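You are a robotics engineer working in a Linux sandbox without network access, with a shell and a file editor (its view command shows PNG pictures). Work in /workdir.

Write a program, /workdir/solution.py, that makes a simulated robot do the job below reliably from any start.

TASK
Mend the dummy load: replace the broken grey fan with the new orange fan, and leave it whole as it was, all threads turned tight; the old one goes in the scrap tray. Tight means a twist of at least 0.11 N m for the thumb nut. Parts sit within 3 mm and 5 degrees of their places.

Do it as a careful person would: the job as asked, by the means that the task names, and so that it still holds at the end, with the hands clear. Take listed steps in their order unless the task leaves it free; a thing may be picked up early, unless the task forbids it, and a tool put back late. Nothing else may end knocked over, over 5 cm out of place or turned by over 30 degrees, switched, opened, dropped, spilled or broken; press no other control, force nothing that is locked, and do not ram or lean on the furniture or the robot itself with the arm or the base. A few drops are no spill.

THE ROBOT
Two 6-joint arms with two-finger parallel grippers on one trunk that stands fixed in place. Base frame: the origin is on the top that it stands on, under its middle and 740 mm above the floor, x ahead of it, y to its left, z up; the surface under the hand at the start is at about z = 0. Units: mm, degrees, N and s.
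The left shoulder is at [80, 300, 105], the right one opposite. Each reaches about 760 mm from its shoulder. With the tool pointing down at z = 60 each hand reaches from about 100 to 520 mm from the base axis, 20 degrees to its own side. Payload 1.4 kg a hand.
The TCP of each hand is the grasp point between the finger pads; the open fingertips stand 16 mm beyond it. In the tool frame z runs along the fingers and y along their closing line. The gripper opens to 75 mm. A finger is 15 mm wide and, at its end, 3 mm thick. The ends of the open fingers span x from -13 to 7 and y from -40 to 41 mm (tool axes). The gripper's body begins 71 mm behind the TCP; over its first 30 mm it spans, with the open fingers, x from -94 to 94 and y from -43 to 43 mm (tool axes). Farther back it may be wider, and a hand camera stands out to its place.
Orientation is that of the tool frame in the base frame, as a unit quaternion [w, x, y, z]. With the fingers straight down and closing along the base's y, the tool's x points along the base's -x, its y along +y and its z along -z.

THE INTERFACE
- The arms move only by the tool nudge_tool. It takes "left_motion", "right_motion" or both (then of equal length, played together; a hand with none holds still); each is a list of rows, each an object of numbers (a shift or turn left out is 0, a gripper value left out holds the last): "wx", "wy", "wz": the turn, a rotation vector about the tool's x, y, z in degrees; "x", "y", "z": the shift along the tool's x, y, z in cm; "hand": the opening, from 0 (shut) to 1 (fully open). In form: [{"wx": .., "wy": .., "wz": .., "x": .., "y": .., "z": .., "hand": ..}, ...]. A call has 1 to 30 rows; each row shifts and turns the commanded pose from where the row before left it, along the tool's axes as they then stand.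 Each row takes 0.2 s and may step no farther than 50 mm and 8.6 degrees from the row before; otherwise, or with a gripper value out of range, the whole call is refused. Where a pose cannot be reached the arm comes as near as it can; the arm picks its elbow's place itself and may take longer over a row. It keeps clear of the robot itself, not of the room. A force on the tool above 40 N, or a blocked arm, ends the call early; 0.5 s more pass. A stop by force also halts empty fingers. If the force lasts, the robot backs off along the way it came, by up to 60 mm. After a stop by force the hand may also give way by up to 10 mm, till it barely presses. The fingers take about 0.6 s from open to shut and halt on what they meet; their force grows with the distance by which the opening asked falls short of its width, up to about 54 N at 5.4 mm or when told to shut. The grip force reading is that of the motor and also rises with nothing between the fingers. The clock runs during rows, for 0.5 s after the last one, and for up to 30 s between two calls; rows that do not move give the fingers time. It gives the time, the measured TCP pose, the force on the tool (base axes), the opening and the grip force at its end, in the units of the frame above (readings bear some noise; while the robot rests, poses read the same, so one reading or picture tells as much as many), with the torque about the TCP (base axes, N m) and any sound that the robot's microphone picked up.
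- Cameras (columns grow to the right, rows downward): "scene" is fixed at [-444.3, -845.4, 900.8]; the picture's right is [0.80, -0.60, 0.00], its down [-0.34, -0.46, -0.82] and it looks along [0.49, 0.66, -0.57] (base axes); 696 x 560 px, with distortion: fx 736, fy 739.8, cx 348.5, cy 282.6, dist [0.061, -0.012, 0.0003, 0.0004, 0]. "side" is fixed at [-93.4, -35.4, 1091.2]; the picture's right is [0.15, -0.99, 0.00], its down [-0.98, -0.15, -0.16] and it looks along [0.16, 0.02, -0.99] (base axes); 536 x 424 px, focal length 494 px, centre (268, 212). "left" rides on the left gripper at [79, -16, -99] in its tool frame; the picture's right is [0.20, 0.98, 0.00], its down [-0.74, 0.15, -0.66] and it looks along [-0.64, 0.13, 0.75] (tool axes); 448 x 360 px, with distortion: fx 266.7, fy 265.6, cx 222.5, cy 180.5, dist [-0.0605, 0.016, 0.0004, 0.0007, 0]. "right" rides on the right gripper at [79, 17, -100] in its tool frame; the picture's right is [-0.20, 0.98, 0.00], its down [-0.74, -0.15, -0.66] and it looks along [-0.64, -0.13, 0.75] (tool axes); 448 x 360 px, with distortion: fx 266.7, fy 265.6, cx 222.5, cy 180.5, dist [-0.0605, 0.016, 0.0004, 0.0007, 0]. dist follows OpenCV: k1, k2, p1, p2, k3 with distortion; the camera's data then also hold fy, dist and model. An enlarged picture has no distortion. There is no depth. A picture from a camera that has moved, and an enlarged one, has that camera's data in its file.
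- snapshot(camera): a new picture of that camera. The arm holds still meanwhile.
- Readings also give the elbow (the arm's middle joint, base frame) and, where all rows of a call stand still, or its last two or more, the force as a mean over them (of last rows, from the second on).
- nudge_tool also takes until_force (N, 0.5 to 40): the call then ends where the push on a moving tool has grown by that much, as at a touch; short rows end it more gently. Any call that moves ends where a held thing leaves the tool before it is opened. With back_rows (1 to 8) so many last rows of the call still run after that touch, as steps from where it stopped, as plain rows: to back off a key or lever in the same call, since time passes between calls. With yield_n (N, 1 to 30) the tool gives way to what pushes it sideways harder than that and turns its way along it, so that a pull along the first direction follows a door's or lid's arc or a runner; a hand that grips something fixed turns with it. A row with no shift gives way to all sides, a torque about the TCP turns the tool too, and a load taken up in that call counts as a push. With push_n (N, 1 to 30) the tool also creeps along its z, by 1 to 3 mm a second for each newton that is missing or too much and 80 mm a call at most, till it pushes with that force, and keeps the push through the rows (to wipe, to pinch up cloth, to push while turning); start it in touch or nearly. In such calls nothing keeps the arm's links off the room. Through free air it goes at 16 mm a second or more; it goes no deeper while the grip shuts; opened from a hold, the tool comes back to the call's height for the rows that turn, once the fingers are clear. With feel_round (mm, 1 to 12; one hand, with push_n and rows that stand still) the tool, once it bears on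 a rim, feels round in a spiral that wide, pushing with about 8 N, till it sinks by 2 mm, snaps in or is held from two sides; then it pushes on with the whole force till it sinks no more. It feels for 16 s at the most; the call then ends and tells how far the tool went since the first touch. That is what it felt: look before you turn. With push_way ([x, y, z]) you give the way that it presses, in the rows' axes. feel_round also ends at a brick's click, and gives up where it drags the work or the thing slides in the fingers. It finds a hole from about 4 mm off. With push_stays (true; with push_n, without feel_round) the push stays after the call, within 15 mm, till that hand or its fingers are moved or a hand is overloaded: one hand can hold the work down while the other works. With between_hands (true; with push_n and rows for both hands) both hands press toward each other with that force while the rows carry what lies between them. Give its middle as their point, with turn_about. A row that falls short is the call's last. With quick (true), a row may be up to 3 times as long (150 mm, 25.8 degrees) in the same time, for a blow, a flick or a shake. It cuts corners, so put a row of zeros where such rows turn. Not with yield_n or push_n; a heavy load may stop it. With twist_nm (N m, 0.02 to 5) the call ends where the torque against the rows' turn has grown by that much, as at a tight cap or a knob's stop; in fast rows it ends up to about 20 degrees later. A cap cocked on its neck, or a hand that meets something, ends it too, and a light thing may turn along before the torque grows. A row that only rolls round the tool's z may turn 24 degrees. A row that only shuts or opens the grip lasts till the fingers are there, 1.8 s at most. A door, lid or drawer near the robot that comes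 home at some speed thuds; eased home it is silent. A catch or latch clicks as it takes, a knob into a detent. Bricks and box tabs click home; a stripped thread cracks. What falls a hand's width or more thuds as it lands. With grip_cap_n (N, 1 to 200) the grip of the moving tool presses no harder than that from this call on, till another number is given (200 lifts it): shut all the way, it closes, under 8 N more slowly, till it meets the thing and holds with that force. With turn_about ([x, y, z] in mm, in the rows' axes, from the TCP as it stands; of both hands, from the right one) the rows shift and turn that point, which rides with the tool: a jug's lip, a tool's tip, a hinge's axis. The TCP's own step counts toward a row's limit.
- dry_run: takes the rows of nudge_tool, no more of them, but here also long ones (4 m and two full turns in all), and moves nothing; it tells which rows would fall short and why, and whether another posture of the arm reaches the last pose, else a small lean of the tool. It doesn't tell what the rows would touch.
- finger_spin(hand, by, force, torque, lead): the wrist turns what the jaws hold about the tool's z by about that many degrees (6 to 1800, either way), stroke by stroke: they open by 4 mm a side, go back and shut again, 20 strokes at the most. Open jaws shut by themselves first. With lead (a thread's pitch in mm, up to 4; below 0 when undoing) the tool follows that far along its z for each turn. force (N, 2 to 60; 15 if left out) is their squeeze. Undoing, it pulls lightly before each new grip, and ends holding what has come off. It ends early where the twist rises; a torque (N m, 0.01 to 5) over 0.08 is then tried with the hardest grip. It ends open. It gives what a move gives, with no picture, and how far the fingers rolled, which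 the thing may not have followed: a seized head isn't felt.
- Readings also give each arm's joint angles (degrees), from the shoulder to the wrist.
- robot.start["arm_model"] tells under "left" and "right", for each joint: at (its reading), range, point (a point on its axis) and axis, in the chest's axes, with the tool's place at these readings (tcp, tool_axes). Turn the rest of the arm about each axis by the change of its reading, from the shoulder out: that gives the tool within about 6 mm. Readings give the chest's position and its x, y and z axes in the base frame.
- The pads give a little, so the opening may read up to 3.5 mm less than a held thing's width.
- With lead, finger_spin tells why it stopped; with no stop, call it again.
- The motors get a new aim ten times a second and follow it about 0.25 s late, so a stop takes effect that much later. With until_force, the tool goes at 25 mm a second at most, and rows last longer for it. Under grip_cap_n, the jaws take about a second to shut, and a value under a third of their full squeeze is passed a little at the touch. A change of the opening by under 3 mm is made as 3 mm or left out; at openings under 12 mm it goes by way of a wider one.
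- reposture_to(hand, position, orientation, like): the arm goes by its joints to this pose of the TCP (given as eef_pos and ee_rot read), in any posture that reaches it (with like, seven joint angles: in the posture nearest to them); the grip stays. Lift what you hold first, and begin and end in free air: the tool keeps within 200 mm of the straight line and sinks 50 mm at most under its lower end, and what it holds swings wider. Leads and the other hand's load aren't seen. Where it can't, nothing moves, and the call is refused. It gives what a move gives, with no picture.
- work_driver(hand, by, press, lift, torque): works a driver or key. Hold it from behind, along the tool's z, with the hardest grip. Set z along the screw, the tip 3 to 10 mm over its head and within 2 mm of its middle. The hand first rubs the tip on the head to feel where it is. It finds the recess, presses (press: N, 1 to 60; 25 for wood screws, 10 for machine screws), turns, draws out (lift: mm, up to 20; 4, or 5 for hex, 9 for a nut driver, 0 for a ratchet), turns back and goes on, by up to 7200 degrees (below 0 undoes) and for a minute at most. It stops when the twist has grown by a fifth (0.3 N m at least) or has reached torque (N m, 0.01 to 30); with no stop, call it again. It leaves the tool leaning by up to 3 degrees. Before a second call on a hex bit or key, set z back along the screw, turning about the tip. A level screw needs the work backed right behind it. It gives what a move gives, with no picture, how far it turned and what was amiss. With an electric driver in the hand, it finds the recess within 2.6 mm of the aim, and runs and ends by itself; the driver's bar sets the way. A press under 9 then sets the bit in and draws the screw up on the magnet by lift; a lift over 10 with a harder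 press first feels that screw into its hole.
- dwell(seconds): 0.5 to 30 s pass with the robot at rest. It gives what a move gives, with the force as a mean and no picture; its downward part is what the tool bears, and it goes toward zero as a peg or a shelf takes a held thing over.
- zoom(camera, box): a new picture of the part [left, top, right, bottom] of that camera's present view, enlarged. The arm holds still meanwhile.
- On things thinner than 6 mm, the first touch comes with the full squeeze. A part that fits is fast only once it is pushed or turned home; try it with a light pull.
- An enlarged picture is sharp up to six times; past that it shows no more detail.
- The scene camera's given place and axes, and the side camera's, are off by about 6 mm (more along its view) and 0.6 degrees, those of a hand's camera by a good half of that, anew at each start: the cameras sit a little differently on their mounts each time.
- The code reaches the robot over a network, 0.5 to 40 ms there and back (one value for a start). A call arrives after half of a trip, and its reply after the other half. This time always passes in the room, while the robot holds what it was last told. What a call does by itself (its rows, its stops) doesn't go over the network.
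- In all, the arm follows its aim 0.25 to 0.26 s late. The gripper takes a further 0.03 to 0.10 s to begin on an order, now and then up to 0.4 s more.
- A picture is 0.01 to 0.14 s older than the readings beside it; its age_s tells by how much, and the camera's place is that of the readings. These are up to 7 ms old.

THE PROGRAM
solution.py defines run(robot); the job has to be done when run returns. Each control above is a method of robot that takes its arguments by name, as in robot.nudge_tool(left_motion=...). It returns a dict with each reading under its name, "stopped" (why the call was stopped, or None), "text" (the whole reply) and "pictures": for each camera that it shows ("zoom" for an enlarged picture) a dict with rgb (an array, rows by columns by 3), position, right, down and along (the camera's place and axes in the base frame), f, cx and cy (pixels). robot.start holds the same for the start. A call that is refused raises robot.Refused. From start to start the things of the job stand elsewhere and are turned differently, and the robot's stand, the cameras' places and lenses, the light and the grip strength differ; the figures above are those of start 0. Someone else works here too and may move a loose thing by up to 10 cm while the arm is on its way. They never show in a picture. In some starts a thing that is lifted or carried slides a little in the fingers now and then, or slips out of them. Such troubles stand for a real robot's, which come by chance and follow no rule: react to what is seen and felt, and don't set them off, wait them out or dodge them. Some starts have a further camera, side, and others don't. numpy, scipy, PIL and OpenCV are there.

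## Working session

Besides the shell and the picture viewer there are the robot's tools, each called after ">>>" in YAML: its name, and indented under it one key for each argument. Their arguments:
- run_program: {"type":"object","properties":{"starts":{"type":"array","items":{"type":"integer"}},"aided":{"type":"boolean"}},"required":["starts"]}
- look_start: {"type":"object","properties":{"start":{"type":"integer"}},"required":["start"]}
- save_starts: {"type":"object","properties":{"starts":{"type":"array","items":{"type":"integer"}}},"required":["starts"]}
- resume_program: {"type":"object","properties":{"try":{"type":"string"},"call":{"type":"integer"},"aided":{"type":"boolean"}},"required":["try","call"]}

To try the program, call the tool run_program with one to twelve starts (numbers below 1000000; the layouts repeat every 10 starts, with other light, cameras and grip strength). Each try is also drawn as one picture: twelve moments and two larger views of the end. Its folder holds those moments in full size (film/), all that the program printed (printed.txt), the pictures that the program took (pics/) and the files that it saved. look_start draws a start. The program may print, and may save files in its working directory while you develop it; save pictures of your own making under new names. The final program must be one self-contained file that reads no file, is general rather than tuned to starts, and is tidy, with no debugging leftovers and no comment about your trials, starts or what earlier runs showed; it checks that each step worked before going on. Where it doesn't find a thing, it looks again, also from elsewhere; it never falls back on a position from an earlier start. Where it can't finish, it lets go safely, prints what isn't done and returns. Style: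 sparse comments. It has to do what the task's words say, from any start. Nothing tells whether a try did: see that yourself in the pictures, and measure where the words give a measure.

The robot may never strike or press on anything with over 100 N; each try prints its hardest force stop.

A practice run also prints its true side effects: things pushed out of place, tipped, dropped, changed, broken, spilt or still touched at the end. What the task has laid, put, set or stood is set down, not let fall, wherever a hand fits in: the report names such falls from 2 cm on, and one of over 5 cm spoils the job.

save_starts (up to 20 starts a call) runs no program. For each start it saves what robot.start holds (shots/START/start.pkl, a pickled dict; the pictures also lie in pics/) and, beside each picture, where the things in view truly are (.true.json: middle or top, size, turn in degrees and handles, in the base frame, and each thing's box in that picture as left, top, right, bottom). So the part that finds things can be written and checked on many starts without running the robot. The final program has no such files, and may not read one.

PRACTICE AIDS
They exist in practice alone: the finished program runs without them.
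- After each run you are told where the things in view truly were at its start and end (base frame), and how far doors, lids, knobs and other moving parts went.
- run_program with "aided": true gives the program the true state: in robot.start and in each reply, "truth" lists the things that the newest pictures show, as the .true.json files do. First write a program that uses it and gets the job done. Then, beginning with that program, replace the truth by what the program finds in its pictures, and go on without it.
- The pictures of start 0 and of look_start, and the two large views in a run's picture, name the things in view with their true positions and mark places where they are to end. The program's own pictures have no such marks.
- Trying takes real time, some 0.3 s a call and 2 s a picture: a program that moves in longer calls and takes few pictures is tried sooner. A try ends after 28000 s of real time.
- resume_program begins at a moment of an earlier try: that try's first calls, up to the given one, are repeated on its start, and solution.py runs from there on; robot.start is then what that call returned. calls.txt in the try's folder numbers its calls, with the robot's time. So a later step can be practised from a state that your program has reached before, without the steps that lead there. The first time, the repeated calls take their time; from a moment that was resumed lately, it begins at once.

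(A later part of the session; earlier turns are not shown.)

```bash
cd /workdir; cat dev/p5_world.py dev/p6_room.py dev/p7_find.py
```

```text
# ---------------------------------------------------------------- where things are

class Eyes:
    """Measures poses with the hand cameras, and learns the arms' joint offsets from them (a Kalman filter)."""

    PLAY = np.diag(np.square([0.15, 0.2, 0.2, 0.2, 0.15, 0.2]))
    PLANAR = [0, 1, 5]

    def __init__(self, arms):
        self.arms = arms
        self.P = np.diag([1.5 ** 2] * 12 + [15.0 ** 2, 15.0 ** 2, 5.0 ** 2])
        self.anchor = None

    def move_anchor(self, X, doubt):
        self.anchor = np.array([X[0, 3], X[1, 3], yaw_of(X)])
        self.P[12:], self.P[:, 12:] = 0, 0
        self.P[12:, 12:] = np.diag(np.square([doubt[0], doubt[0], doubt[1]]))

    def match(self, pics, model, guess, spread, others, least=0.55):
        """Fits the model near the guess; where that is poor, it is sought over the whole range of doubt."""
        deviation = np.sqrt(np.diag(spread))
        reach, turn = 2.5 * deviation[:3].max(), 2.0 * deviation[5]
        best = Fit(guess)
        if reach < 6:
            best = fit(pics, model, guess, spread, (3, 2, 1.5, 1), others)
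        if best.share < least + 0.15:
            centre, n = apply(guess, model.centre), int(min(turn, 180) / 4)
            poses = [turned(guess, (0, 0, 4 * k), centre) for k in range(-n, n + 1)]
            for X in sweep(pics[0], model, poses, max(reach, 8), others, 4):
                for coarse in ((), (12, 8, 6)) if reach > 12 else ((),):
                    f = fit(pics, model, X, spread, (*coarse, 4, 3, 2, 1.5, 1), others, guess)
                    best = max(best, f, key=lambda f: f.share)
        return best

    def measure(self, arm, model, guess, doubt=None, alike=(), least=0.55, lean=0.25):
        """The pose of a model that stands near the guess; doubt: mm and degrees, None for the anchor.
        alike: turns that leave it looking nearly the same, and have to be ruled out. lean: doubt about its tilt."""
        tool, J = arm.chain.state(arm.joints)
        centre = apply(guess, model.centre)
        J = carried_to(J, tool, centre)
        k = 6 * self.arms.index(arm)
        H = np.zeros((6, 15))
        H[:, k:k + 6] = -J
        S = J @ self.PLAY @ J.T + np.diag(np.square([0.4, 0.4, 0.6, lean, lean, 0.25]))
        if doubt is None:
            H[self.PLANAR, 12:] = np.eye(3)
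        else:
            S[self.PLANAR, self.PLANAR] += np.square([doubt[0], doubt[0], doubt[1]])
        S += H @ self.P @ H.T
        pics = [arm.picture(apply(guess, model.points), 4 + 2.5 * np.sqrt(S.diagonal()[:2].max()))]
        tool = arm.tool
        f = self.match(pics, model, guess, S, arm.in_the_way(), least)
        for turn, X in [(flat(0, 0, 0, a), f.X) for a in alike]:
            other = fit(pics, model, X @ turn, S, (3, 2, 1.5, 1), arm.in_the_way())
            say('alike', f.share, other.share)
            if other.share > f.share + 0.01:
                f = other
        guess = min([guess @ flat(0, 0, 0, a) for a in (0, *alike)], key=lambda G: norm(gap(G, f.X)[3:]))
        if f.share < least:
            return None
        e = gap(guess @ pose(model.centre), f.X @ pose(model.centre))
        K = self.P @ H.T @ np.linalg.inv(S)
        d = K @ e
        if e @ np.linalg.solve(S, e) < 40 and (doubt or abs(wrap(yaw_of(guess) - self.anchor[2])) < 45):
            self.P -= K @ (S - f.cov) @ K.T
            for i, a in enumerate(self.arms):
                a.offset = a.offset + d[6 * i:6 * i + 6]
            self.anchor += d[12:]
        elif doubt is None:
            self.move_anchor(f.X, (2, 1))
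        return arm.tool @ inv(tool) @ f.X

    def in_hand(self, arm, doubt=(1.5, 3.0), least=0.5):
        """Measures anew how the held thing sits in the fingers; gives the picture, or None if it isn't there."""
        thing = arm.held
        pic = arm.picture(apply(arm.tool @ thing.in_hand, thing.model.points), 4 + 2 * doubt[0])
        tool = arm.tool
        guess = tool @ thing.in_hand
        spread = np.diag(np.square([doubt[0]] * 3 + [doubt[1]] * 3))
        f = self.match([pic], thing.model, guess, spread, arm.in_the_way()[:1], least)
        if f.share < least:
            return None
        thing.in_hand = inv(tool) @ f.X
        return pic



# ---------------------------------------------------------------- the room

VAGUE, KNOWN = (14.0, 6.0), (2.5, 1.5)
# A fallen thing is taken with the hand leaning by TIP, and is let go SHY degrees short of its next rest.
TIP, SHY = 36, 6


class Thing:
    """X: its pose as last seen. seat: its pose on the load, while it is there. home: where it belongs there.
    tint: its telling colour, with the height and radius of that. period: the turn after which it looks the same."""

    def __init__(self, name, model, tint=None, period=360, width=0.0, grasps=(), home=None):
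        self.name, self.model, self.tint, self.period, self.width, self.home = name, model, tint, period, width, home
        self.rests, self.holds = [np.eye(4)], [np.array(grasps)]
        self.X = self.seat = self.in_hand = None
        self.doubt, self.alike = VAGUE, ()
        low, high = model.points.min(0), model.points.max(0)
        self.lattice = np.array(list(itertools.product(*np.linspace(low, high, 4).T)))
        self.radius = norm(model.points[:, :2], axis=1).max()
        self.opening = min(width + 15, 75)

    def may_fall(self, tilts):
        """Adds how it rests when it has fallen over by each of these angles, and how it is taken there."""
        for tilt in tilts:
            rest = pose(R=rot((0, tilt, 0))) @ pose(-self.model.centre)
            rest = raised(rest, -apply(rest, self.model.points)[:, 2].min())
            leans = [(TIP, 0), *itertools.product((0, 25, -25), (0, 180))]
            self.rests.append(rest)
            self.holds.append(np.array([inv(rest) @ pose((0, 0, 6), rot((0, lean, 0))) @ down(0, 0, 0, yaw) @ pose((1, 0, -13))
                                        for lean, yaw in leans]))

    @property
    def fallen(self):
        """Which of its rests it is in; 0 is upright."""
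        loose = self.seat is None and self.X is not None
        return int(np.argmax([rest[2, :3] @ self.X[2, :3] for rest in self.rests])) if loose else 0

    @property
    def rest(self):
        return self.rests[self.fallen]

    @property
    def grasps(self):
        return self.holds[self.fallen]


class Room:
    """Knows what stands where, and how much room that leaves an arm."""

    def __init__(self, arms):
        self.arms = arms
        around = lambda yaws, back=0, z=21: [flat(0, 0, 0, a) @ down(back, 0, z) @ pose(R=rot((0, tilt, 0)))
                                             for a in yaws for tilt in (0, 25, -25)]
        # A fan is taken by its plain sides, or else by its upper rim, above the plug.
        sides = around((90, 270), -3) + around((0, 180), -3, 33.5)
        self.load = Thing("load", load_model(), ("green", 14, 75))
        self.nuts = [Thing("thumb nut", nut_model(), ("brass", 18, 10), 1, 20, around(range(0, 360, 30), 0, 30),
                           flat(*stud, GUARD_TOP)) for stud in STUDS]
        self.guard = Thing("guard", guard_model(), ("white", 7, 28), 90, 46, around(range(0, 360, 30), 0, 23), flat(0, 0, FAN_TOP))
        self.old = Thing("grey fan", fan_model(False), ("black", 18, 30), 360, 60, sides, flat(0, 0, SINK_TOP))
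        self.new = Thing("orange fan", fan_model(True), ("orange", 20, 24), 360, 60, sides, flat(0, 0, SINK_TOP))
        self.tray = Thing("tray", tray_model(), ("red", 18, 68), 180)
        self.leaflet = Thing("leaflet", leaflet_model())
        self.stand = Thing("stand", stand_model([arm.chain.base for arm in arms]))
        self.stand.X, self.stand.doubt = np.eye(4), KNOWN
        self.parts = [*self.nuts, self.guard, self.old, self.new]
        self.things = [self.load, *self.parts, self.tray, self.leaflet, self.stand]
        for thing in (*self.nuts, self.guard, self.old):
            thing.seat = thing.home
        for nut in self.nuts:
            nut.may_fall((76, 90, 180))
        self.leaflet.doubt = (25.0, 6.0)
        self.load.alike, self.old.alike, self.new.alike = (180,), (90, 180, 270), (90, 180, 270)
        self.shunned, self.barred = [], []
        self.table = self.table_colour = None
        self.chance = np.random.default_rng(0)

    def where(self, thing):
        return thing.X if thing.seat is None else None if self.load.X is None else self.load.X @ thing.seat

    def foot(self, thing):
        """The level pose on the ground under a thing, however it lies."""
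        return self.where(thing) @ inv(thing.rest)

    def behind_leaflet(self, eye, P):
        if self.leaflet.X is None:
            return np.zeros(len(P), bool)
        local = inv(self.leaflet.X)
        return self.leaflet.model.solids[0].crossed(apply(local, eye), apply(local, P), 1.0, -12.0)

    def standing(self, but=()):
        return [t for t in self.things if t not in but and t.in_hand is None and self.where(t) is not None]

    def assembly(self, but=None):
        """The model of the load with what is on it."""
        model = self.load.model
        for thing in self.parts:
            if thing.seat is not None and thing is not but:
                model = model.plus(thing.model, thing.seat)
        return model

    def distance(self, P, but=(), far=100.0, wary=True):
        """How far points are from the standing things (if wary, less the doubt about these); far at the most."""
        result = np.full(P.shape[:-1], far)
        for thing in self.standing(but):
            local = apply(inv(self.where(thing)), P)
            near = np.all((local > thing.lattice[0] - far) & (local < thing.lattice[-1] + far), -1)
            doubt = wary * ((thing if thing.seat is None else self.load).doubt[0] - KNOWN[0])
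            for s in thing.model.solids if near.any() else ():
                d = (local[near] @ s.planes[:, :3].T + s.planes[:, 3]).max(1)
                result[near] = np.minimum(result[near], d - doubt)
        return result

    def clearance(self, arm, Q, width, held=None, but=(), wary=False):
        P, radii = arm.balls(Q, width, held)
        room = (np.minimum(self.distance(P, but, 75.0, wary), P[..., 2]) - radii).min(1)
        room = np.minimum(room, arm.folded(Q))
        return np.minimum(room, self.apart(arm, Q, self.other(arm).joints) - 20) if wary else room

    def other(self, arm):
        return self.arms[1 - self.arms.index(arm)]

    def apart(self, arm, Q, q):
        """How far the arm at each of Q is from the other arm at q."""
        P, radii = arm.balls(Q, 75, arm.held)
        O, sizes = self.other(arm).balls(q[None], 75)
        big = sizes > 8
        return (norm(P[:, :, None] - O[0, big], axis=-1) - radii[:, None] - sizes[big]).min((1, 2))

    def overhang(self, arm, Q):
        """How much farther than at first the arm stands out over the table's edges, where walls may be."""
        P, radii = arm.balls(np.vstack([arm.first, Q]), 75)
        out = (P[..., :2] @ self.table[:, :2].T + self.table[:, 2] + radii[:, None]).max(1)
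        return (out[1:] - out[0].clip(0)).max(1).clip(0)

    def merit(self, arm, tools, thing, rise):
        """How well the arm can take or leave the thing at each of the tool poses; -inf where it cannot."""
        flattened = tools.reshape(-1, 4, 4)
        merit = np.full(len(flattened), -np.inf)
        Q = arm.chain.solve(flattened)
        for T in (T for a, T in self.barred if a is arm):
            Q[norm(gap(flattened, T) / (25, 25, 200, 15, 15, 20), axis=1) < 1] = np.nan
        ok = np.flatnonzero(arm.slack(Q) > 3)
        if len(ok):
            above = arm.chain.solve(raised(flattened[ok], rise), Q[ok])
            slack = np.minimum(arm.slack(Q[ok]), arm.slack(above))
            ok, above, slack = ok[slack > 3], above[slack > 3], slack[slack > 3]
        if len(ok):
            room = np.minimum(self.clearance(arm, Q[ok], thing.opening, but=[thing]),
                              self.clearance(arm, above, thing.opening, but=[thing]))
            P, radii = arm.balls(Q[ok], thing.opening)
            wide = (self.distance(P[:, radii > 8], [thing]) - radii[radii > 8]).min(1)
            value = np.minimum(slack, 15) / 15 + np.minimum(room, 5) / 5 + np.minimum(wide, 30) / 30
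            value -= np.abs(Q[ok, 5]) / 300 + (norm(flattened[ok, :2, 3] - arm.chain.base, axis=1) - 330).clip(0) / 100
            value -= 16 * (1 + flattened[ok, 2, 2]) + self.overhang(arm, Q[ok]) / 50 + (45 - arm.folded(Q[ok])).clip(0) / 12
            merit[ok] = np.where(room > 0.5, value, -np.inf)
        return merit.reshape(tools.shape[:-2])

    def floor(self, thing, point):
        """The height of what lies under a point."""
        column = np.c_[np.tile(point[:2], (210, 1)), np.arange(105, 0, -0.5)]
        solid = self.distance(column, [thing, self.leaflet, self.stand], 5.0, False) < 0
        return column[solid.argmax(), 2] if solid.any() else 0.0

    def free_spots(self, thing):
        """Points on the table with room for the thing and the fingers."""
        grid = np.stack(np.meshgrid(np.arange(-100, 600, 20.0), np.arange(-700, 701, 20.0), [10.0]), -1).reshape(-1, 3)
        free = within(self.table, grid, thing.radius + 30)
        for arm in self.arms:
            free &= norm(grid[:, :2] - arm.chain.base, axis=1) > 170
        for p in self.shunned:
            free &= norm(grid[:, :2] - p, axis=1) > 80
        grid = grid[free]
        return grid[self.distance(grid, [thing]) > thing.radius + 25, :2]

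    def route(self, arm, T, width):
        """Joint angles that lead to the pose, round or over what is in the way."""
        A, base = arm.tool, arm.chain.base
        start, goal = arm.joints, arm.chain.solve(T)
        if arm.slack(goal) < 1:
            raise NoWay("a place is out of the arm's reach")

        def via(T, height, reach):
            out = T[:2, 3] - base
            T = shifted(T, (*out * (min(reach / norm(out), 1) - 1), 0))
            Q = arm.chain.solve(np.array([raised(T, z) for z in np.linspace(max(height - T[2, 3], 0), 0, 6)]))
            return list(Q[arm.slack(Q) > 2][:1])

        def anywhere():
            k, r = self.chance.uniform((0, 140), (1, 400))
            b = k * arm.chain.bearing(A[:3, 3]) + (1 - k) * arm.chain.bearing(T[:3, 3]) + self.chance.uniform(-30, 30)
            p = base + r * np.array([np.cos(np.radians(b)), np.sin(np.radians(b))])
            return via(down(*p, 60, b + self.chance.uniform(-110, 110)), self.chance.uniform(90, 165), r)

        def weigh(vias):
            path = [start]
            for q in [*vias, goal]:
                span = np.abs((q - path[-1]) / (4.5, 4, 4, 6, 6, 7)).max()
                if span > 0.1:
                    path += [*np.linspace(path[-1], q, int(span) + 2)[1:], q]
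            path = np.array(path + [goal])
            room = self.clearance(arm, path, max(width, arm.width), arm.held, wary=True)
            tools = arm.chain.forward(path)
            steps = norm(gap(tools[:-1], tools[1:]), axis=1)
            out = self.overhang(arm, path)
            beyond = (out[1:] - out[[0, -1]].max()).clip(0) / 5
            cost = steps @ (1 + (25 - room[1:]).clip(0) ** 2 / 40 + bool(arm.held) * tools[1:, 2, 3] / 100 + beyond)
            return cost if room.min() > min(3, room[0] - 1, room[-1] - 1) else np.inf, path[1:]

        low = (arm.held and self.load.X is not None) or norm(gap(A, T)[:2]) < 40
        heights = (0, 90, 115, 140, 160) if low else (140, 160)
        ends = [(via(A, z, 999), via(T, z, 999)) for z in heights]
        options = [weigh(a + via(A, z, r) + via(T, z, r) + b) for z, (a, b) in zip(heights, ends) for r in (999, 290, 200)]
        for k in range(300):
            if np.isfinite([o[0] for o in options]).sum() >= (3 if k else 1):
                break
            a, b = ends[-1 - k % len(ends)]
            options.append(weigh(a + anywhere() + (anywhere() if k % 3 == 2 else []) + b))
        cost, path = min(options, key=lambda o: o[0])
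        if np.isinf(cost):
            raise NoWay("the arm finds no free way")
        return path


# ---------------------------------------------------------------- finding things

def chroma(rgb):
    return rgb / (rgb.sum(-1, keepdims=True) + 1e-6)


def ground(step, z=0.0, x=(-400, 900), y=(-900, 900)):
    return np.stack(np.meshgrid(np.arange(*x, step), np.arange(*y, step), [float(z)]), -1)[:, :, 0]


def within(outline, P, margin=0.0):
    return (P[..., :2] @ outline[:, :2].T + outline[:, 2]).max(-1) < -margin


def sampled(pic, P, image=None):
    """The picture's colours at a grid of points, and which of these it shows."""
    uv = pic.project(P)
    return pic.colours(uv, image), pic.inside(uv) & (unit(P - pic.eye) @ pic.T[:3, 2] > 0.6)


def table_colour(pic, P):
    """The commonest strong colour at the points."""
    rgb, seen = sampled(pic, P)
    rgb = rgb[seen & (rgb.sum(-1) > 90) & (norm(chroma(rgb) - 1 / 3, axis=-1) > 0.05)]
    if len(rgb) < 50:
        return None
    votes = norm(chroma(rgb)[:, None] - chroma(rgb)[::len(rgb) // 50], axis=-1) < 0.025
    return np.median(rgb[votes[:, votes.sum(0).argmax()]], 0)


def tints(pic, table):
    """Masks of the picture for the colours that tell the things apart."""
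    like = lambda colour: norm(chroma(pic.smooth) - chroma(colour), axis=-1) < 0.45 * norm(chroma(colour) - 1 / 3)
    if like(table).mean() > 0.03:
        table = np.median(pic.smooth[like(table)], 0)
    hue, strength, value = np.moveaxis(cv2.cvtColor(pic.smooth, cv2.COLOR_RGB2HSV), -1, 0)
    value = value / table.max()
    coloured = lambda middle, span: (np.abs(wrap(hue - middle)) < span) & (strength > 0.45) & (value > 0.15)
    masks = dict(table=like(table) & (value > 0.2), red=coloured(0, 10), orange=coloured(19, 9),
                 brass=coloured(48, 17), green=coloured(138, 22),
                 white=(strength < 0.22) & (value > 0.85), black=(strength < 0.4) & (value < 0.55))
    return {name: mask.astype(np.float32) for name, mask in masks.items()}


def table_outline(pics, table):
    """The half planes (a, b, c: a x + b y + c < 0) that bound what the pictures show of the table."""
    P = ground(10)
    found = np.zeros(P.shape[:2], bool)
    for pic in pics:
        shown, seen = sampled(pic, P, tints(pic, table)["table"])
        found |= cv2.erode(np.uint8((shown > 0.5) & seen), np.ones((3, 3))) > 0
    if found.sum() < 100:
        raise Trouble("the table cannot be made out")
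    return ConvexHull(P[found][:, :2]).equations


def spots(pic, masks, thing, outline):
    """Places where the picture shows the thing's colour with the table round it: score, x, y; the best first."""
    tint, height, radius = thing.tint
    P = ground(5, height)
    mine, seen = sampled(pic, P, masks[tint])
    table = sampled(pic, P, masks["table"])[0]
    seen &= within(outline, P, -10)

    def mean(image, inner, outer):
        r = 5 * norm(np.mgrid[-30:31, -30:31], axis=0)
        ring = np.float32((r >= inner) & (r <= outer))
        return cv2.filter2D(image * seen, -1, ring / ring.sum())

    score = mean(mine, 0, radius) * (0.1 + mean(table, thing.radius + 5, thing.radius + 35)) * (1 - mean(table, 0, radius))
    size = 2 * int(thing.radius / 5) + 1
    peaks = (score >= cv2.dilate(score, np.ones((size, size)))) & (score > 0.012)
    return sorted(np.c_[score[peaks], P[peaks][:, :2]].tolist(), reverse=True)


def find_leaflet(pics, table, outline):
    """The pose at which the leaflet covers white, and hides the table, in all the pictures; None if there is none."""
    along = np.linspace(-200, 200, 9)
    pages = np.array([(x, side * 90 * (1 - z / 265), z) for x in along for side in (1, -1) for z in (5, 70, 150, 245)])
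    around = np.array([(x, y, 0) for x in along for y in (-112, 112)] + [(x, y, 0) for x in (-225, 225) for y in (-85, -30, 30, 85)])
    masks = [tints(pic, table) for pic in pics]

    def scores(places):
        c, s = np.cos(np.radians(places[:, 2:])), np.sin(np.radians(places[:, 2:]))
        put = lambda P: np.stack([places[:, :1] + c * P[:, 0] - s * P[:, 1], places[:, 1:2] + s * P[:, 0] + c * P[:, 1],
                                  0 * c + P[:, 2]], -1)
        total = np.where(within(outline, put(pages[pages[:, 2] < 10]), -40).all(1), 0, -np.inf)
        ok = np.flatnonzero(total == 0)
        for rows in np.array_split(ok, len(ok) // 20000 + 1) if len(ok) else ():
            inner, outer = put(pages)[rows], put(around)[rows]
            for pic, mask in zip(pics, masks):
                for P, image in ((inner, 0.5 * mask["white"] - 2 * mask["table"]), (outer, 2 * mask["table"] - 0.7)):
                    value, seen = sampled(pic, P, cv2.blur(image, (3, 3)))
                    total[rows] += np.sum(value * seen, 1)
        return total

    grid = lambda *ranges: np.array(list(itertools.product(*(np.arange(*r) for r in ranges))), float)
    places = grid((-300, 800, 25), (-800, 801, 25), (0, 180, 7.5))
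    places = places[within(outline, places, 50)]
    places = places[np.argsort(-scores(places))[:12]]
    places = (places[:, None] + grid((-15, 16, 5), (-15, 16, 5), (-6, 7, 1.5))).reshape(-1, 3)
    total = scores(places)
    x, y, yaw = places[total.argmax()]
    return flat(x, y, 0, yaw) if total.max() > 15 else None


def recognise(pic, model, poses, radius, others=()):
    """The best fit of the model near any of the poses."""
    spread = [radius, radius, 4, 0.7, 0.7, 15]
    fits = []
    for X in sweep(pic, model, poses, radius, others, 8):
        start = min(poses, key=lambda Y: norm(gap(X, Y)[3:]))
        uv = pic.project(apply(X, model.centre))
        X = shifted(start, pic.at_height(uv, apply(start, model.centre)[2]) - apply(start, model.centre))
        fits.append(fit([pic], model, X, spread, (6, 4, 3, 2, 1.5, 1), others))
    return max(fits, key=lambda f: f.share, default=Fit(poses[0]))
```

```bash
cd /workdir; cat dev/p1_vision.py dev/p2_models.py dev/harness.py dev/log
```

```text
# ---------------------------------------------------------------- pictures and edge models

class Picture:
    def __init__(self, data):
        self.rgb = np.asarray(data["rgb"], np.float32)
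        self.size = np.array(self.rgb.shape[1::-1])
        axes = np.array([data["right"], data["down"], data["along"]]).T
        self.T = pose(data["position"], nearest_rotation(axes))
        self.f = np.array([data["f"], data.get("fy", data["f"])])
        self.c = np.array([data["cx"], data["cy"]]) - 0.5
        self.dist = np.array(data.get("dist", np.zeros(5)), float)
        self.smooth = cv2.GaussianBlur(self.rgb, (0, 0), 0.7)

    @property
    def eye(self):
        return self.T[:3, 3]

    def depth(self, P):
        return (P - self.eye) @ self.T[:3, 2]

    def project(self, P):
        Q = (np.asarray(P, float) - self.eye) @ self.T[:3, :3]
        x, y = np.moveaxis(np.clip(Q[..., :2] / np.maximum(Q[..., 2:], 1.0), -3, 3), -1, 0)
        k1, k2, p1, p2, k3 = self.dist
        r2 = np.minimum(x * x + y * y, 2.0)
        k = 1 + r2 * (k1 + r2 * (k2 + r2 * k3))
        return np.stack([x * k + 2 * p1 * x * y + p2 * (r2 + 2 * x * x),
                         y * k + 2 * p2 * x * y + p1 * (r2 + 2 * y * y)], -1) * self.f + self.c

    def ray(self, uv):
        q = ((np.asarray(uv, float) - self.c) / self.f).reshape(-1, 1, 2)
        q = cv2.undistortPoints(q, np.eye(3), self.dist).reshape(-1, 2)
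        return unit(np.c_[q, np.ones(len(q))] @ self.T[:3, :3].T).reshape(np.shape(uv)[:-1] + (3,))

    def at_height(self, uv, z):
        d = self.ray(uv)
        return self.eye + d * (z - self.eye[2]) / np.minimum(d[..., 2:], -1e-3)

    def inside(self, uv, margin=2):
        return np.all((uv >= margin) & (uv <= self.size - 1 - margin), -1)

    def colours(self, uv, image=None):
        m = np.asarray(uv, np.float32).reshape(len(uv), -1, 2)
        image = self.smooth if image is None else image
        out = cv2.remap(image, m, None, cv2.INTER_LINEAR, borderMode=cv2.BORDER_REPLICATE)
        return out.reshape(np.shape(uv)[:-1] + image.shape[2:])


class Solid:
    """A convex body, given by its corner points."""

    def __init__(self, points):
        self.points = np.asarray(points, float)
        self.planes = np.unique(ConvexHull(self.points).equations.round(5), axis=0)

    def crossed(self, eye, P, far=1.0, grow=0.0):
        """Which of the sight lines from eye to P (up to far times that length) pass through the body."""
        slope = (P - eye) @ self.planes[:, :3].T
        slope[np.abs(slope) < 1e-9] = 1e-9
        t = (grow - self.planes[:, 3] - self.planes[:, :3] @ eye) / slope
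        enter = np.where(slope < 0, t, 0).max(1)
        return enter < np.minimum(np.where(slope > 0, t, np.inf).min(1), far)

    def outline(self, eye, step):
        """Points on the silhouette, with its direction and the way inward."""
        middle = self.points.mean(0)
        w = unit(middle - eye)
        u = unit(np.cross(w, (0.31, 0.83, 0.46)))
        d = self.points - eye
        flatten = np.c_[d @ u, d @ np.cross(w, u)] / np.maximum(d @ w, 1.0)[:, None]
        a = self.points[cv2.convexHull((1000 * flatten).astype(np.float32), returnPoints=False)[:, 0]]
        e = np.roll(a, -1, 0) - a
        length = np.maximum(norm(e, axis=1), 1e-9)
        end = np.cumsum(length)
        s = np.arange(step / 2, end[-1], step)
        i = np.searchsorted(end, s)
        P = a[i] + e[i] * (1 - (end[i] - s) / length[i])[:, None]
        return P, unit(e[i]), unit(middle - P)


def box(x, y, z):
    return Solid(list(itertools.product(x, y, z)))


def circle(x, y, z, r, n):
    a = (np.arange(n) + 0.5) * 2 * np.pi / n
    return np.c_[x + r * np.cos(a), y + r * np.sin(a), np.full(n, float(z))]


def lathe(x, y, profile, n=32):
    return Solid(np.vstack([circle(x, y, z, r, n) for r, z in profile]))


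# How the colour changes across an edge, going inward; the shorter the vector, the more any change will do.
BRIGHT = (0.58, 0.58, 0.58)
DARK = (-0.58, -0.58, -0.58)
WARM = (0.75, 0.0, -0.66)
BRASSY = (0.45, 0.0, -0.4)
REDDER = (0.85, -0.37, -0.37)
GREENER = (-0.75, 0.1, -0.65)
ANY = (0.0, 0.0, 0.0)


class Model:
    def __init__(self, centre=(0, 0, 0)):
        self.centre = np.array(centre, float)
        self.solids, self.outlines, self.see_through = [], [], []
        self.marks = np.zeros((0, 16))

    @property
    def points(self):
        return np.vstack([s.points for s in self.solids])

    def body(self, solid, colour=None, step=3.0, weight=1.0, union=()):
        self.solids.append(solid)
        if colour is not None:
            self.outlines.append((solid, colour, step, weight, union))
        return solid

    def mark(self, P, along, inward, colour, weight=1.0, wall=0):
        """wall: 1 or -1 where a wall below the edge faces inward or outward; the edge counts while that is hidden."""
        columns = [np.broadcast_to(v, P.shape) for v in (P, along, inward, colour)]
        self.marks = np.vstack([self.marks, np.c_[np.hstack(columns), np.full(len(P), weight), wall * columns[2]]])

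    def line(self, a, b, inward, colour, step=3.0, weight=1.0, wall=0):
        a, b = np.array(a, float), np.array(b, float)
        n = max(1, round(norm(b - a) / step))
        self.mark(a + np.outer((np.arange(n) + 0.5) / n, b - a), unit(b - a), inward, colour, weight, wall)

    def rectangle(self, x, y, z, colour, step=3.0, weight=1.0, wall=0):
        for i, sign in ((0, 1), (1, -1)):
            self.line((x[0], y[i], z), (x[1], y[i], z), (0, sign, 0), colour, step, weight, wall)
            self.line((x[i], y[0], z), (x[i], y[1], z), (sign, 0, 0), colour, step, weight, wall)

    def ring(self, x, y, z, r, colour, n, weight=1.0, wall=0):
        P = circle(x, y, z, r, n)
        inward = unit((x, y, z) - P)
        self.mark(P, np.cross(inward, UP), inward, colour, weight, wall)

    def plus(self, other, T):
        """This model with another one standing at T."""
        both = Model(self.centre)
        moved = {s: Solid(apply(T, s.points)) for s in other.solids}
        both.solids = self.solids + list(moved.values())
        both.see_through = self.see_through + [moved[s] for s in other.see_through]
        both.outlines = self.outlines + [(moved[s], c, step, w, [moved[u] for u in union])
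                                         for s, c, step, w, union in other.outlines]
        m, R = other.marks, T[:3, :3].T
        both.marks = np.vstack([self.marks, np.c_[apply(T, m[:, :3]), m[:, 3:6] @ R, m[:, 6:9] @ R, m[:, 9:13],
                                                 m[:, 13:] @ R]])
        return both

    def edges(self, X, eye, others=()):
        """The edge points that are in sight: place, direction, way inward, colour change, weight."""
        e = apply(inv(X), eye)
        rows = [self.marks[np.sum(self.marks[:, 13:] * unit(e - self.marks[:, :3]), 1) < 0.05, :13]]
        for solid, colour, step, weight, union in self.outlines:
            P, along, inward = solid.outline(e, step)
            free = np.ones(len(P), bool)
            for s in union:
                if s is not solid:
                    free &= ~s.crossed(e, P, np.inf, 0.3)
            rows.append(np.c_[P, along, inward, np.tile((*colour, weight), (len(P), 1))][free])
        E = np.vstack(rows)
        for s in self.solids:
            hidden = s.crossed(e, E[:, :3], 1.0, -0.25)
            if s in self.see_through:
                hidden &= (E[:, :3] @ s.planes[:, :3].T + s.planes[:, 3]).max(1) > -0.2
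            E = E[~hidden]
        for model, Y in others:
            Z = inv(Y) @ X
            for s in model.solids:
                E = E[~s.crossed(apply(Z, e), apply(Z, E[:, :3]), 1.0, 1.0)]
        return E


def in_picture(pic, E, X, margin=2):
    """The edge points that lie in the picture, their pixels and their inward normals there."""
    P = apply(X, E[:, :3])
    uv = pic.project(P)
    t = pic.project(P + 0.2 * E[:, 3:6] @ X[:3, :3].T) - uv
    n = unit(t[:, ::-1] * (1, -1))
    n *= np.where(np.sum(n * (pic.project(P + 0.2 * E[:, 6:9] @ X[:3, :3].T) - uv), 1) < 0, -1, 1)[:, None]
    keep = pic.inside(uv, margin) & (pic.depth(P) > 20) & (norm(t, axis=1) * pic.depth(P) > 0.03 * pic.f[0])
    return E[keep], uv[keep], n[keep]


def response(change, colour):
    return np.sum(change * colour, -1) + 0.7 * (1 - norm(colour, axis=-1)).clip(0) * norm(change, axis=-1)


def find_edges(pic, E, uv, n, reach):
    """Seeks each edge along its normal: how far off it lies, and how clear it is (0 to 1)."""
    s = np.arange(-np.ceil(reach) - 2, np.ceil(reach) + 2.1, 0.5)
    line = uv[:, None] + s[:, None] * n[:, None]
    side = (n[:, ::-1] * (1, -1))[:, None]
    profile = sum(pic.colours(line + k * side) for k in (-1.2, 0, 1.2)) / 3
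    r = response(profile[:, 4:] - profile[:, :-4], E[:, None, 9:12])
    s = s[2:-2]
    peak = (r[:, 1:-1] >= r[:, :-2]) & (r[:, 1:-1] > r[:, 2:])
    merit = np.where(peak, np.sqrt(np.maximum(r[:, 1:-1], 0)) * np.exp(-0.7 * (s[1:-1] / reach) ** 2), 0)
    i, k = np.arange(len(E)), merit.argmax(1) + 1
    a, b, c = r[i, k - 1], r[i, k], r[i, k + 1]
    offset = s[k] + 0.25 * np.clip((a - c) / np.minimum(a - 2 * b + c, -1e-6), -2, 2)
    return offset, np.where(merit.max(1) > 0, np.clip((b - 3.0) / 12.0, 0, 1), 0)


class Fit:
    """A model's pose X, the share of its edges that were found there, and the covariance of shift and turn."""

    def __init__(self, X, share=0.0, count=0, cov=None):
        self.X, self.share, self.count = X, share, count
        self.cov = np.eye(6) * 1e4 if cov is None else cov


def fit(pics, model, X, spread, reaches=(4, 2.5, 1.5, 1.0), others=(), prior=None):
    """Fits the model to pictures taken from one place. spread: the prior's covariance; reaches in mm."""
    prior = X if prior is None else prior
    prior_info = np.linalg.inv(spread if np.ndim(spread) == 2 else np.diag(np.square(spread)))
    at = pose(model.centre)
    for reach in reaches:
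        seen = model.edges(X, pics[0].eye, others)
        scale = max(pics[0].depth(apply(X, model.centre)), 50.0)
        found = []
        for pic in pics:
            E, uv, n = in_picture(pic, seen, X)
            if len(E):
                px = max(reach * pic.f[0] / scale, 1.5)
                offset, clear = find_edges(pic, E, uv, n, px)
                found.append((pic, E, uv + offset[:, None] * n, n, clear, px))
        count = sum(len(f[1]) for f in found)
        if count < 8:
            return Fit(X)
        for _ in range(4):
            H, g = prior_info.copy(), prior_info @ gap(X @ at, prior @ at)
            centre, good, total = apply(X, model.centre), 0.0, 0.0
            for pic, E, target, n, clear, px in found:
                P = apply(X, E[:, :3])
                uv = pic.project(P)
                G = np.stack([np.sum((pic.project(P + 0.1 * d) - uv) * n, 1) * 10 for d in np.eye(3)], 1)
                J = np.c_[G, np.radians(np.cross(P - centre, G))]
                r = np.sum((target - uv) * n, 1)
                fine = np.hypot(0.5, 0.12 * pic.f[0] / scale)
                sigma = max(fine, 0.25 * px)
                w = 0.5 * E[:, 12] * clear / (1 + (r / sigma) ** 2) ** 2 / sigma ** 2
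                H += (J.T * w) @ J
                g += (J.T * w) @ r
                good += np.sum(E[:, 12] * np.minimum(2 * clear, 1) * np.exp(-0.25 * (r / fine) ** 2))
                total += E[:, 12].sum()
            d = np.linalg.solve(H, g)
            X = shifted(turned(X, d[3:], centre), d[:3])
    return Fit(X, good / total, count, np.linalg.inv(H))


def sweep(pic, model, poses, radius, others=(), keep=3):
    """Slides the model, in each of the poses, over the picture by up to radius (mm); gives the best matches."""
    scale = pic.f[0] / max(pic.depth(apply(poses[0], model.centre)), 50.0)
    step = max(1.0, 0.8 * scale, radius * scale / 20)
    image = cv2.GaussianBlur(pic.rgb, (0, 0), 0.8 * step)
    gx, gy = (cv2.Sobel(image, cv2.CV_32F, *d, scale=step / 4) for d in ((1, 0), (0, 1)))
    gradient = np.concatenate([gx, gy], 2)
    k = int(radius * scale / step)
    grid = np.stack(np.meshgrid(np.arange(-k, k + 1), np.arange(-k, k + 1)), -1) * step
    matches = []
    for X in poses:
        E, uv, n = in_picture(pic, model.edges(X, pic.eye, others), X, -radius * scale / 2)
        if len(E) < 8:
            continue
        pick = np.linspace(0, len(E) - 1, min(len(E), 260)).astype(int)
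        E, uv, n = E[pick], uv[pick], n[pick].astype(np.float32)
        at = np.rint(uv[:, None] + grid.reshape(1, -1, 2)).astype(int)
        ok = pic.inside(at, 1)
        G = gradient[np.clip(at[..., 1], 0, pic.size[1] - 1), np.clip(at[..., 0], 0, pic.size[0] - 1)]
        nx, ny = n[:, :1, None], n[:, 1:, None]
        across = response(G[..., :3] * nx + G[..., 3:] * ny, E[:, None, 9:12].astype(np.float32))
        along = norm(G[..., 3:] * nx - G[..., :3] * ny, axis=-1)
        r = np.clip((across - 0.7 * along) / 14, 0, 1) * ok
        score = (E[:, 12] @ r / (0.7 * E[:, 12] @ ok + 0.3 * E[:, 12].sum())).reshape(grid.shape[:2]).astype(np.float32)
        peaks = np.argwhere(score >= cv2.dilate(score, np.ones((5, 5))))
        middle = uv.mean(0)
        for i, j in sorted(peaks, key=lambda p: -score[tuple(p)])[:keep]:
            matches.append((score[i, j], X, middle, middle + grid[i, j]))
    best = []
    for score, X, a, b in sorted(matches, key=lambda m: -m[0]):
        Y = turned(X, np.degrees(np.cross(pic.ray(a), pic.ray(b))), pic.eye)
        if all(norm(gap(Y, Z) / (4, 4, 4, 8, 8, 8)) > 1 for Z in best):
            best.append(Y)
        if len(best) == keep:
            break
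    return best


# ---------------------------------------------------------------- the parts

STUDS = ((25.0, 25.0), (-25.0, -25.0))
CORNERS = tuple(itertools.product((25.0, -25.0), repeat=2))
BOARD_TOP, SINK_TOP, FAN_TOP, GUARD_TOP, STUD_TOP = 13.5, 48.0, 73.0, 76.0, 82.0
THREAD, PITCH = 4.3, 0.7
TRAY_FLOOR = 4.0
FLOORS = (0, BOARD_TOP, SINK_TOP, FAN_TOP, GUARD_TOP, FAN_TOP + 15)
TWIST = 0.2


def load_model():
    m = Model((0, 0, 60))
    m.body(box((-85, 85), (-60, 60), (0, 7.5)))
    m.rectangle((-84.9, 84.9), (-59.9, 59.9), 7.5, (0.9, 0, 0.3), 6, 0.3)
    m.body(box((-75, 75), (-52, 52), (12.5, 13.5)), GREENER, 4)
    for y in (14, -6):
        m.body(box((-69.9, -48.2), (y - 4.45, y + 4.45), (13.5, 22.7)), BRIGHT, 4, 0.5)
    for y in (18, 0):
        m.body(lathe(60, y, ((5, 13.5), (5, 27.6)), 12))
        m.ring(60, y, 27.6, 3.5, BRIGHT, 8, 0.5)
    for x, y in itertools.product((-70, 70), (-47, 47)):
        m.ring(x, y, 14.9, 2.45, BRIGHT, 6, 0.5)
    m.body(box((-42, 42), (-30, 30), (13.5, SINK_TOP)))
    m.body(box((-11, 11), (-41.5, -30), (13.5, 48)))
    for x, y in STUDS:
        m.body(lathe(x, y, ((2, SINK_TOP), (2, STUD_TOP)), 8))
    return m


def guard_model():
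    m = Model((0, 0, 8))
    m.body(box((-30.1, 30.1), (-30.1, 30.1), (0, 3)), BRIGHT)
    m.body(lathe(0, 0, ((23, 3), (23, 15))))
    for x, y in CORNERS:
        m.ring(x, y, 3, 2.35, DARK, 8, 0.3)
    for inner, outer, n in ((5.0, 7.8, 12), (9.7, 12.3, 20), (14.2, 16.8, 28), (18.65, 21.0, 36)):
        m.ring(0, 0, 15, inner, BRIGHT, n - 4, 0.8, -1)
        m.ring(0, 0, 15, outer, DARK, n, 0.8, 1)
    return m


def nut_model():
    m = Model((0, 0, 18))
    pieces = [lathe(0, 0, ((9.28, 14.3), (10.18, 15), (10.18, 22.75), (9.28, 24)), 48),
              lathe(0, 0, ((4.5, 2), (4.5, 14.3))), lathe(0, 0, ((6.5, 0), (6.5, 3.5), (4.5, 5.5)))]
    for s in pieces:
        m.body(s, BRASSY, 1.5, 1.0, pieces)
    m.ring(0, 0, 24, 2.3, DARK, 12)
    m.ring(0, 0, 24, 9.3, ANY, 32)
    return m


def fan_model(orange):
    m = Model((0, 0, 15))
    frame, plug = box((-30, 30), (-30, 30), (0, 25)), box((-6.75, 6.75), (-36.9, -30), (0, 15))
    m.body(frame, DARK, 3, 1.0, (plug,))
    m.see_through.append(frame)
    m.body(plug, BRIGHT, 2, 1.0, (frame,))
    m.rectangle((-30, 30), (-30, 30), 25, ANY, 3, 0.5)
    for x, y in CORNERS:
        m.ring(x, y, 24.1, 2.55, DARK, 10, 1.0, -1)
        m.ring(x, y, 25, 3.2, DARK, 10, 0.7, 1)
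    if orange:
        m.ring(0, 0, 25, 28.2, WARM, 48, 0.7, 1)
        m.ring(0, 0, 21.7, 12.5, BRIGHT, 28, 1.0, -1)
        for k in range(7):
            R = rot((0, 0, 21.2 + k * 360 / 7))
            m.line(R @ (14, 0, 21.9), R @ (25, 1.7, 21.9), R @ (0, -1, 0), (0.9, 0.3, 0), 2.0)
    return m


def tray_model():
    m = Model((0, 0, 14))
    m.outlines.append((box((-70, 70), (-60, 60), (0, 28)), REDDER, 4, 1.0, ()))
    m.body(box((-70, 70), (-60, 60), (0, TRAY_FLOOR)))
    for sign in (1, -1):
        m.body(box((67 * sign, 70 * sign), (-60, 60), (0, 28)))
        m.body(box((-70, 70), (57 * sign, 60 * sign), (0, 28)))
    m.rectangle((-67, 67), (-57, 57), 28, DARK, 6, 0.5)
    return m


def leaflet_model():
    m = Model((0, 0, 100))
    m.body(Solid([(x, y, z) for x in (-210, 210) for y, z in ((-97, 0), (97, 0), (0, 265))]))
    return m


def stand_model(bases):
    m = Model((0, 0, 200))
    m.body(lathe(0, 0, ((56, 0), (56, 95)), 12))
    m.body(Solid(np.vstack([circle(0, 0, 90, 42, 12), circle(-160, 0, 600, 50, 12)])))
    for x, y in bases:
        m.body(box((x - 47, x + 47), (y - 111, y + 111), (0, 77)))
    return m


def fingers_model(width):
    # z, front x, back x, inner y at the front and at the back, outer y
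    levels = ((16, 5.9, -4, 0, 0, 2.65), (13.3, 6.4, -7.9, 0, 0, 3.0), (-10.9, 6.4, -26.4, 0, 0, 7.3),
              (-42, 6.9, -56.9, 1.5, 2.8, 19.7), (-66, 7, -95, 1.5, 3, 26))
    m = Model()
    for side in (1, -1):
        rings = [[(x, side * (width / 2 + y), z) for x, y in ((front, a), (front, out), (back, b), (back, out))]
                 for z, front, back, a, b, out in levels]
        pieces = [Solid(rings[0] + rings[1] + rings[2]), Solid(rings[2] + rings[3]), Solid(rings[3] + rings[4])]
        m.body(pieces[0], DARK, 1.0, 1.0, pieces)
        m.body(pieces[1], DARK, 2.0, 0.7, pieces)
        m.body(pieces[2])
    return m


# ======== development harness ========
import os, types, sys, pickle, time, json, traceback
np.set_printoptions(precision=2,suppress=True,linewidth=220)
_m=types.ModuleType(__name__); 
class Proxy:
    """Counts and logs the calls."""
    def __init__(s,robot): s._r=robot; s.start=robot.start; s.Refused=robot.Refused; s.n=0; s.h='left'; s.truth=robot.start.get('truth'); s.t=0
    def __reduce__(s): return (_proxy,())
    def __getattr__(s,name):
        def f(**k):
            s.n+=1
            o=getattr(s._r,name)(**k)
            if 'truth' in o: s.truth=o['truth']
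            s.t=o.get('time_s',s.t)
            if name not in('zoom','snapshot','dry_run'):
                h=s.h=k.get('hand') or ('left' if 'left_motion' in k else 'right' if 'right_motion' in k else s.h)
                extra={a:b for a,b in o.items() if not a.startswith(('left_','right_','chest','left j','right j')) and a not in('text','truth','pictures','time_s','stops so far') and not a.startswith('stopped ') and b}
                opts={a:b for a,b in k.items() if not a.endswith('_motion') and a not in('hand','position','orientation','like')}
                CALLS.write(f"#{s.n} t={s.t:.1f} {name} {h} rows={len(k.get(h+'_motion',[]))} {opts} p={o[h+'_eef_pos']} q={o[h+'_joint angles']} F={o[h+'_wrist_force']} M={o[h+'_moment']} w={o[h+'_gripper_width']} g={o[h+'_grip_force']} {extra}\n"); CALLS.flush()
                if extra and 'torque grew' not in str(extra): print(f"   #{s.n} {name} {opts} w={o[h+'_gripper_width']} {str(list(extra.values())[0])[:110]}")
            return o
        return f
def _proxy(): return PROXY
def begin(robot):
    global PROXY,CALLS
    CALLS=open('moves.txt','w'); PROXY=Proxy(robot); os.makedirs('fits',exist_ok=True)
    _m.__dict__.update(globals()); sys.modules[__name__]=_m
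    return PROXY
def checkpoint(job,name):
    pickle.dump((job,PROXY.n),open(f'cp_{name}.pkl','wb')); print(f'[{name} #{PROXY.n} t={PROXY.t:.0f}]',end=' ')
def restore(path):
    job,PROXY.n=pickle.load(open(path,'rb')); return job
def overlay(pic,items,z=2):
    im=cv2.resize(np.clip(pic.rgb,0,255).astype(np.uint8)[:,:,::-1],None,fx=z,fy=z,interpolation=cv2.INTER_CUBIC).copy()
    for model,X,others in items:
        E,uv,n=in_picture(pic,model.edges(X,pic.eye,others),X)
        if not len(E): continue
        off,clear=find_edges(pic,E,uv,n,2)
        for p,o,c in zip(uv,off,clear):
            q=((p+.5)*z-.5)*16
            cv2.circle(im,(int(q[0]),int(q[1])),14,(0,255,255) if (abs(o)<1 and c>.3) else (255,0,255),-1,cv2.LINE_AA,4)
    return im
_match=Eyes.match; NFIT=[0]
def match_logged(self,pics,model,guess,spread,others,least=0.55):
    t=time.process_time(); f=_match(self,pics,model,guess,spread,others,least); NFIT[0]+=1
    who=sys._getframe(1).f_code.co_name; name=f'fits/{PROXY.n:04d}_{NFIT[0]:03d}_{who}'
    CALLS.write(f"    fit {name} share={f.share:.2f} n={f.count} d={gap(guess@pose(model.centre),f.X@pose(model.centre))} sd={np.sqrt(np.diag(f.cov))} cpu={time.process_time()-t:.1f}\n")
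    cv2.imwrite(name+'.jpg',overlay(pics[0],[(model,f.X,others)]))
    pickle.dump(dict(pics=[dict(rgb=p.rgb.astype(np.uint8),T=p.T,f=p.f,c=p.c,dist=p.dist) for p in pics],guess=guess,spread=spread,X=f.X,share=f.share,tool=others[0][1] if others else None,others=[o[1] for o in others]),open(name+'.pkl','wb'))
    return f
Eyes.match=match_logged
def true_pose(o,name,k=0):
    t=[t for t in o if t['name']==name and 'centre' in t][k]
    X=flat(*t['centre'][:2],t['foot_top_z'][0],t['yaw'])
    return X@flat(0,3.5) if name in('new orange fan','broken grey fan') else X
QUIET=('crept','grip','identify','nut','pull','alike','hover','at 5','aligned','lowered','down','started','pushed','mounted','twist','bare','done','survey')
def say(*a):
    print(f'#{PROXY.n}',*(a[:2] if a[0] in('TROUBLE','tight') else a)) if a[0] not in QUIET else 0; CALLS.write('  '+' '.join(str(x) for x in a)+'\n')
def brief():
    return ' '.join(f"{t['name'].split()[-2][:3]}{[int(v) for v in t['centre']]}y{t['yaw']:.0f}t{t['tilt']}".replace(' ','') for t in PROXY.truth or [] if 'centre' in t and t['name'] not in('fan leaflet',))
def truth_survey(j,robot):
    r=j.room; rng=np.random.default_rng(1)
    for t,name in((r.load,'dummy load'),(r.new,'new orange fan'),(r.tray,'scrap tray'),(r.leaflet,'fan leaflet')):
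        if any(x['name']==name for x in robot.truth): t.X=true_pose(robot.truth,name)@flat(*rng.normal(0,5,2),0,rng.normal(0,2))
    r.table=table_outline([Picture(robot.start['pictures']['scene'])],r.load.X[:2,3])
    j.eyes.move_anchor(r.load.X,VAGUE); j.choose_main()
#!/bin/bash
# dev/log run from to : compact log between two call numbers
awk -v a=$2 -v b=$3 '/^#[0-9]/{n=substr($1,2)+0} n>=a&&n<=b' /workdir/runs/$1/moves.txt | sed 's/q=\[[^]]*\] //; s/sd=\[[^]]*\]//; s/nudge_tool //; s/M=\[[^]]*, \([^],]*\)\]/Mz=\1/; s/ {}//g; s/fit fits\///; s/ cpu=.*//; s/  */ /g' | grep -v -E "^ ?(File|~|\^|raise|self\.|return|<run_path|$)" | cut -c1-${4:-220}
```

```bash
cd /workdir; ls runs | tail -20; for d in runs/024*; do echo $d $(grep -c crept $d/moves.txt) $(grep crept $d/moves.txt | awk '$2>0.6' | wc -l); done; ls runs/024*4*/ | head -30
```

```text
022_start45
022_start46
022_start48
022_start49
023_start50
023_start51
023_start52
023_start53
023_start54
023_start55
023_start56
023_start57
023_start58
023_start59
024_start1
024_start3
024_start4
024_start6
024_start8
024_start9
runs/024_start1 57 10
runs/024_start3 109 50
runs/024_start4 173 82
runs/024_start6 48 44
runs/024_start8 164 160
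runs/024_start9 149 44
calls.txt
film
film.png
fits
moves.txt
pics
printed.txt
solution.py
```

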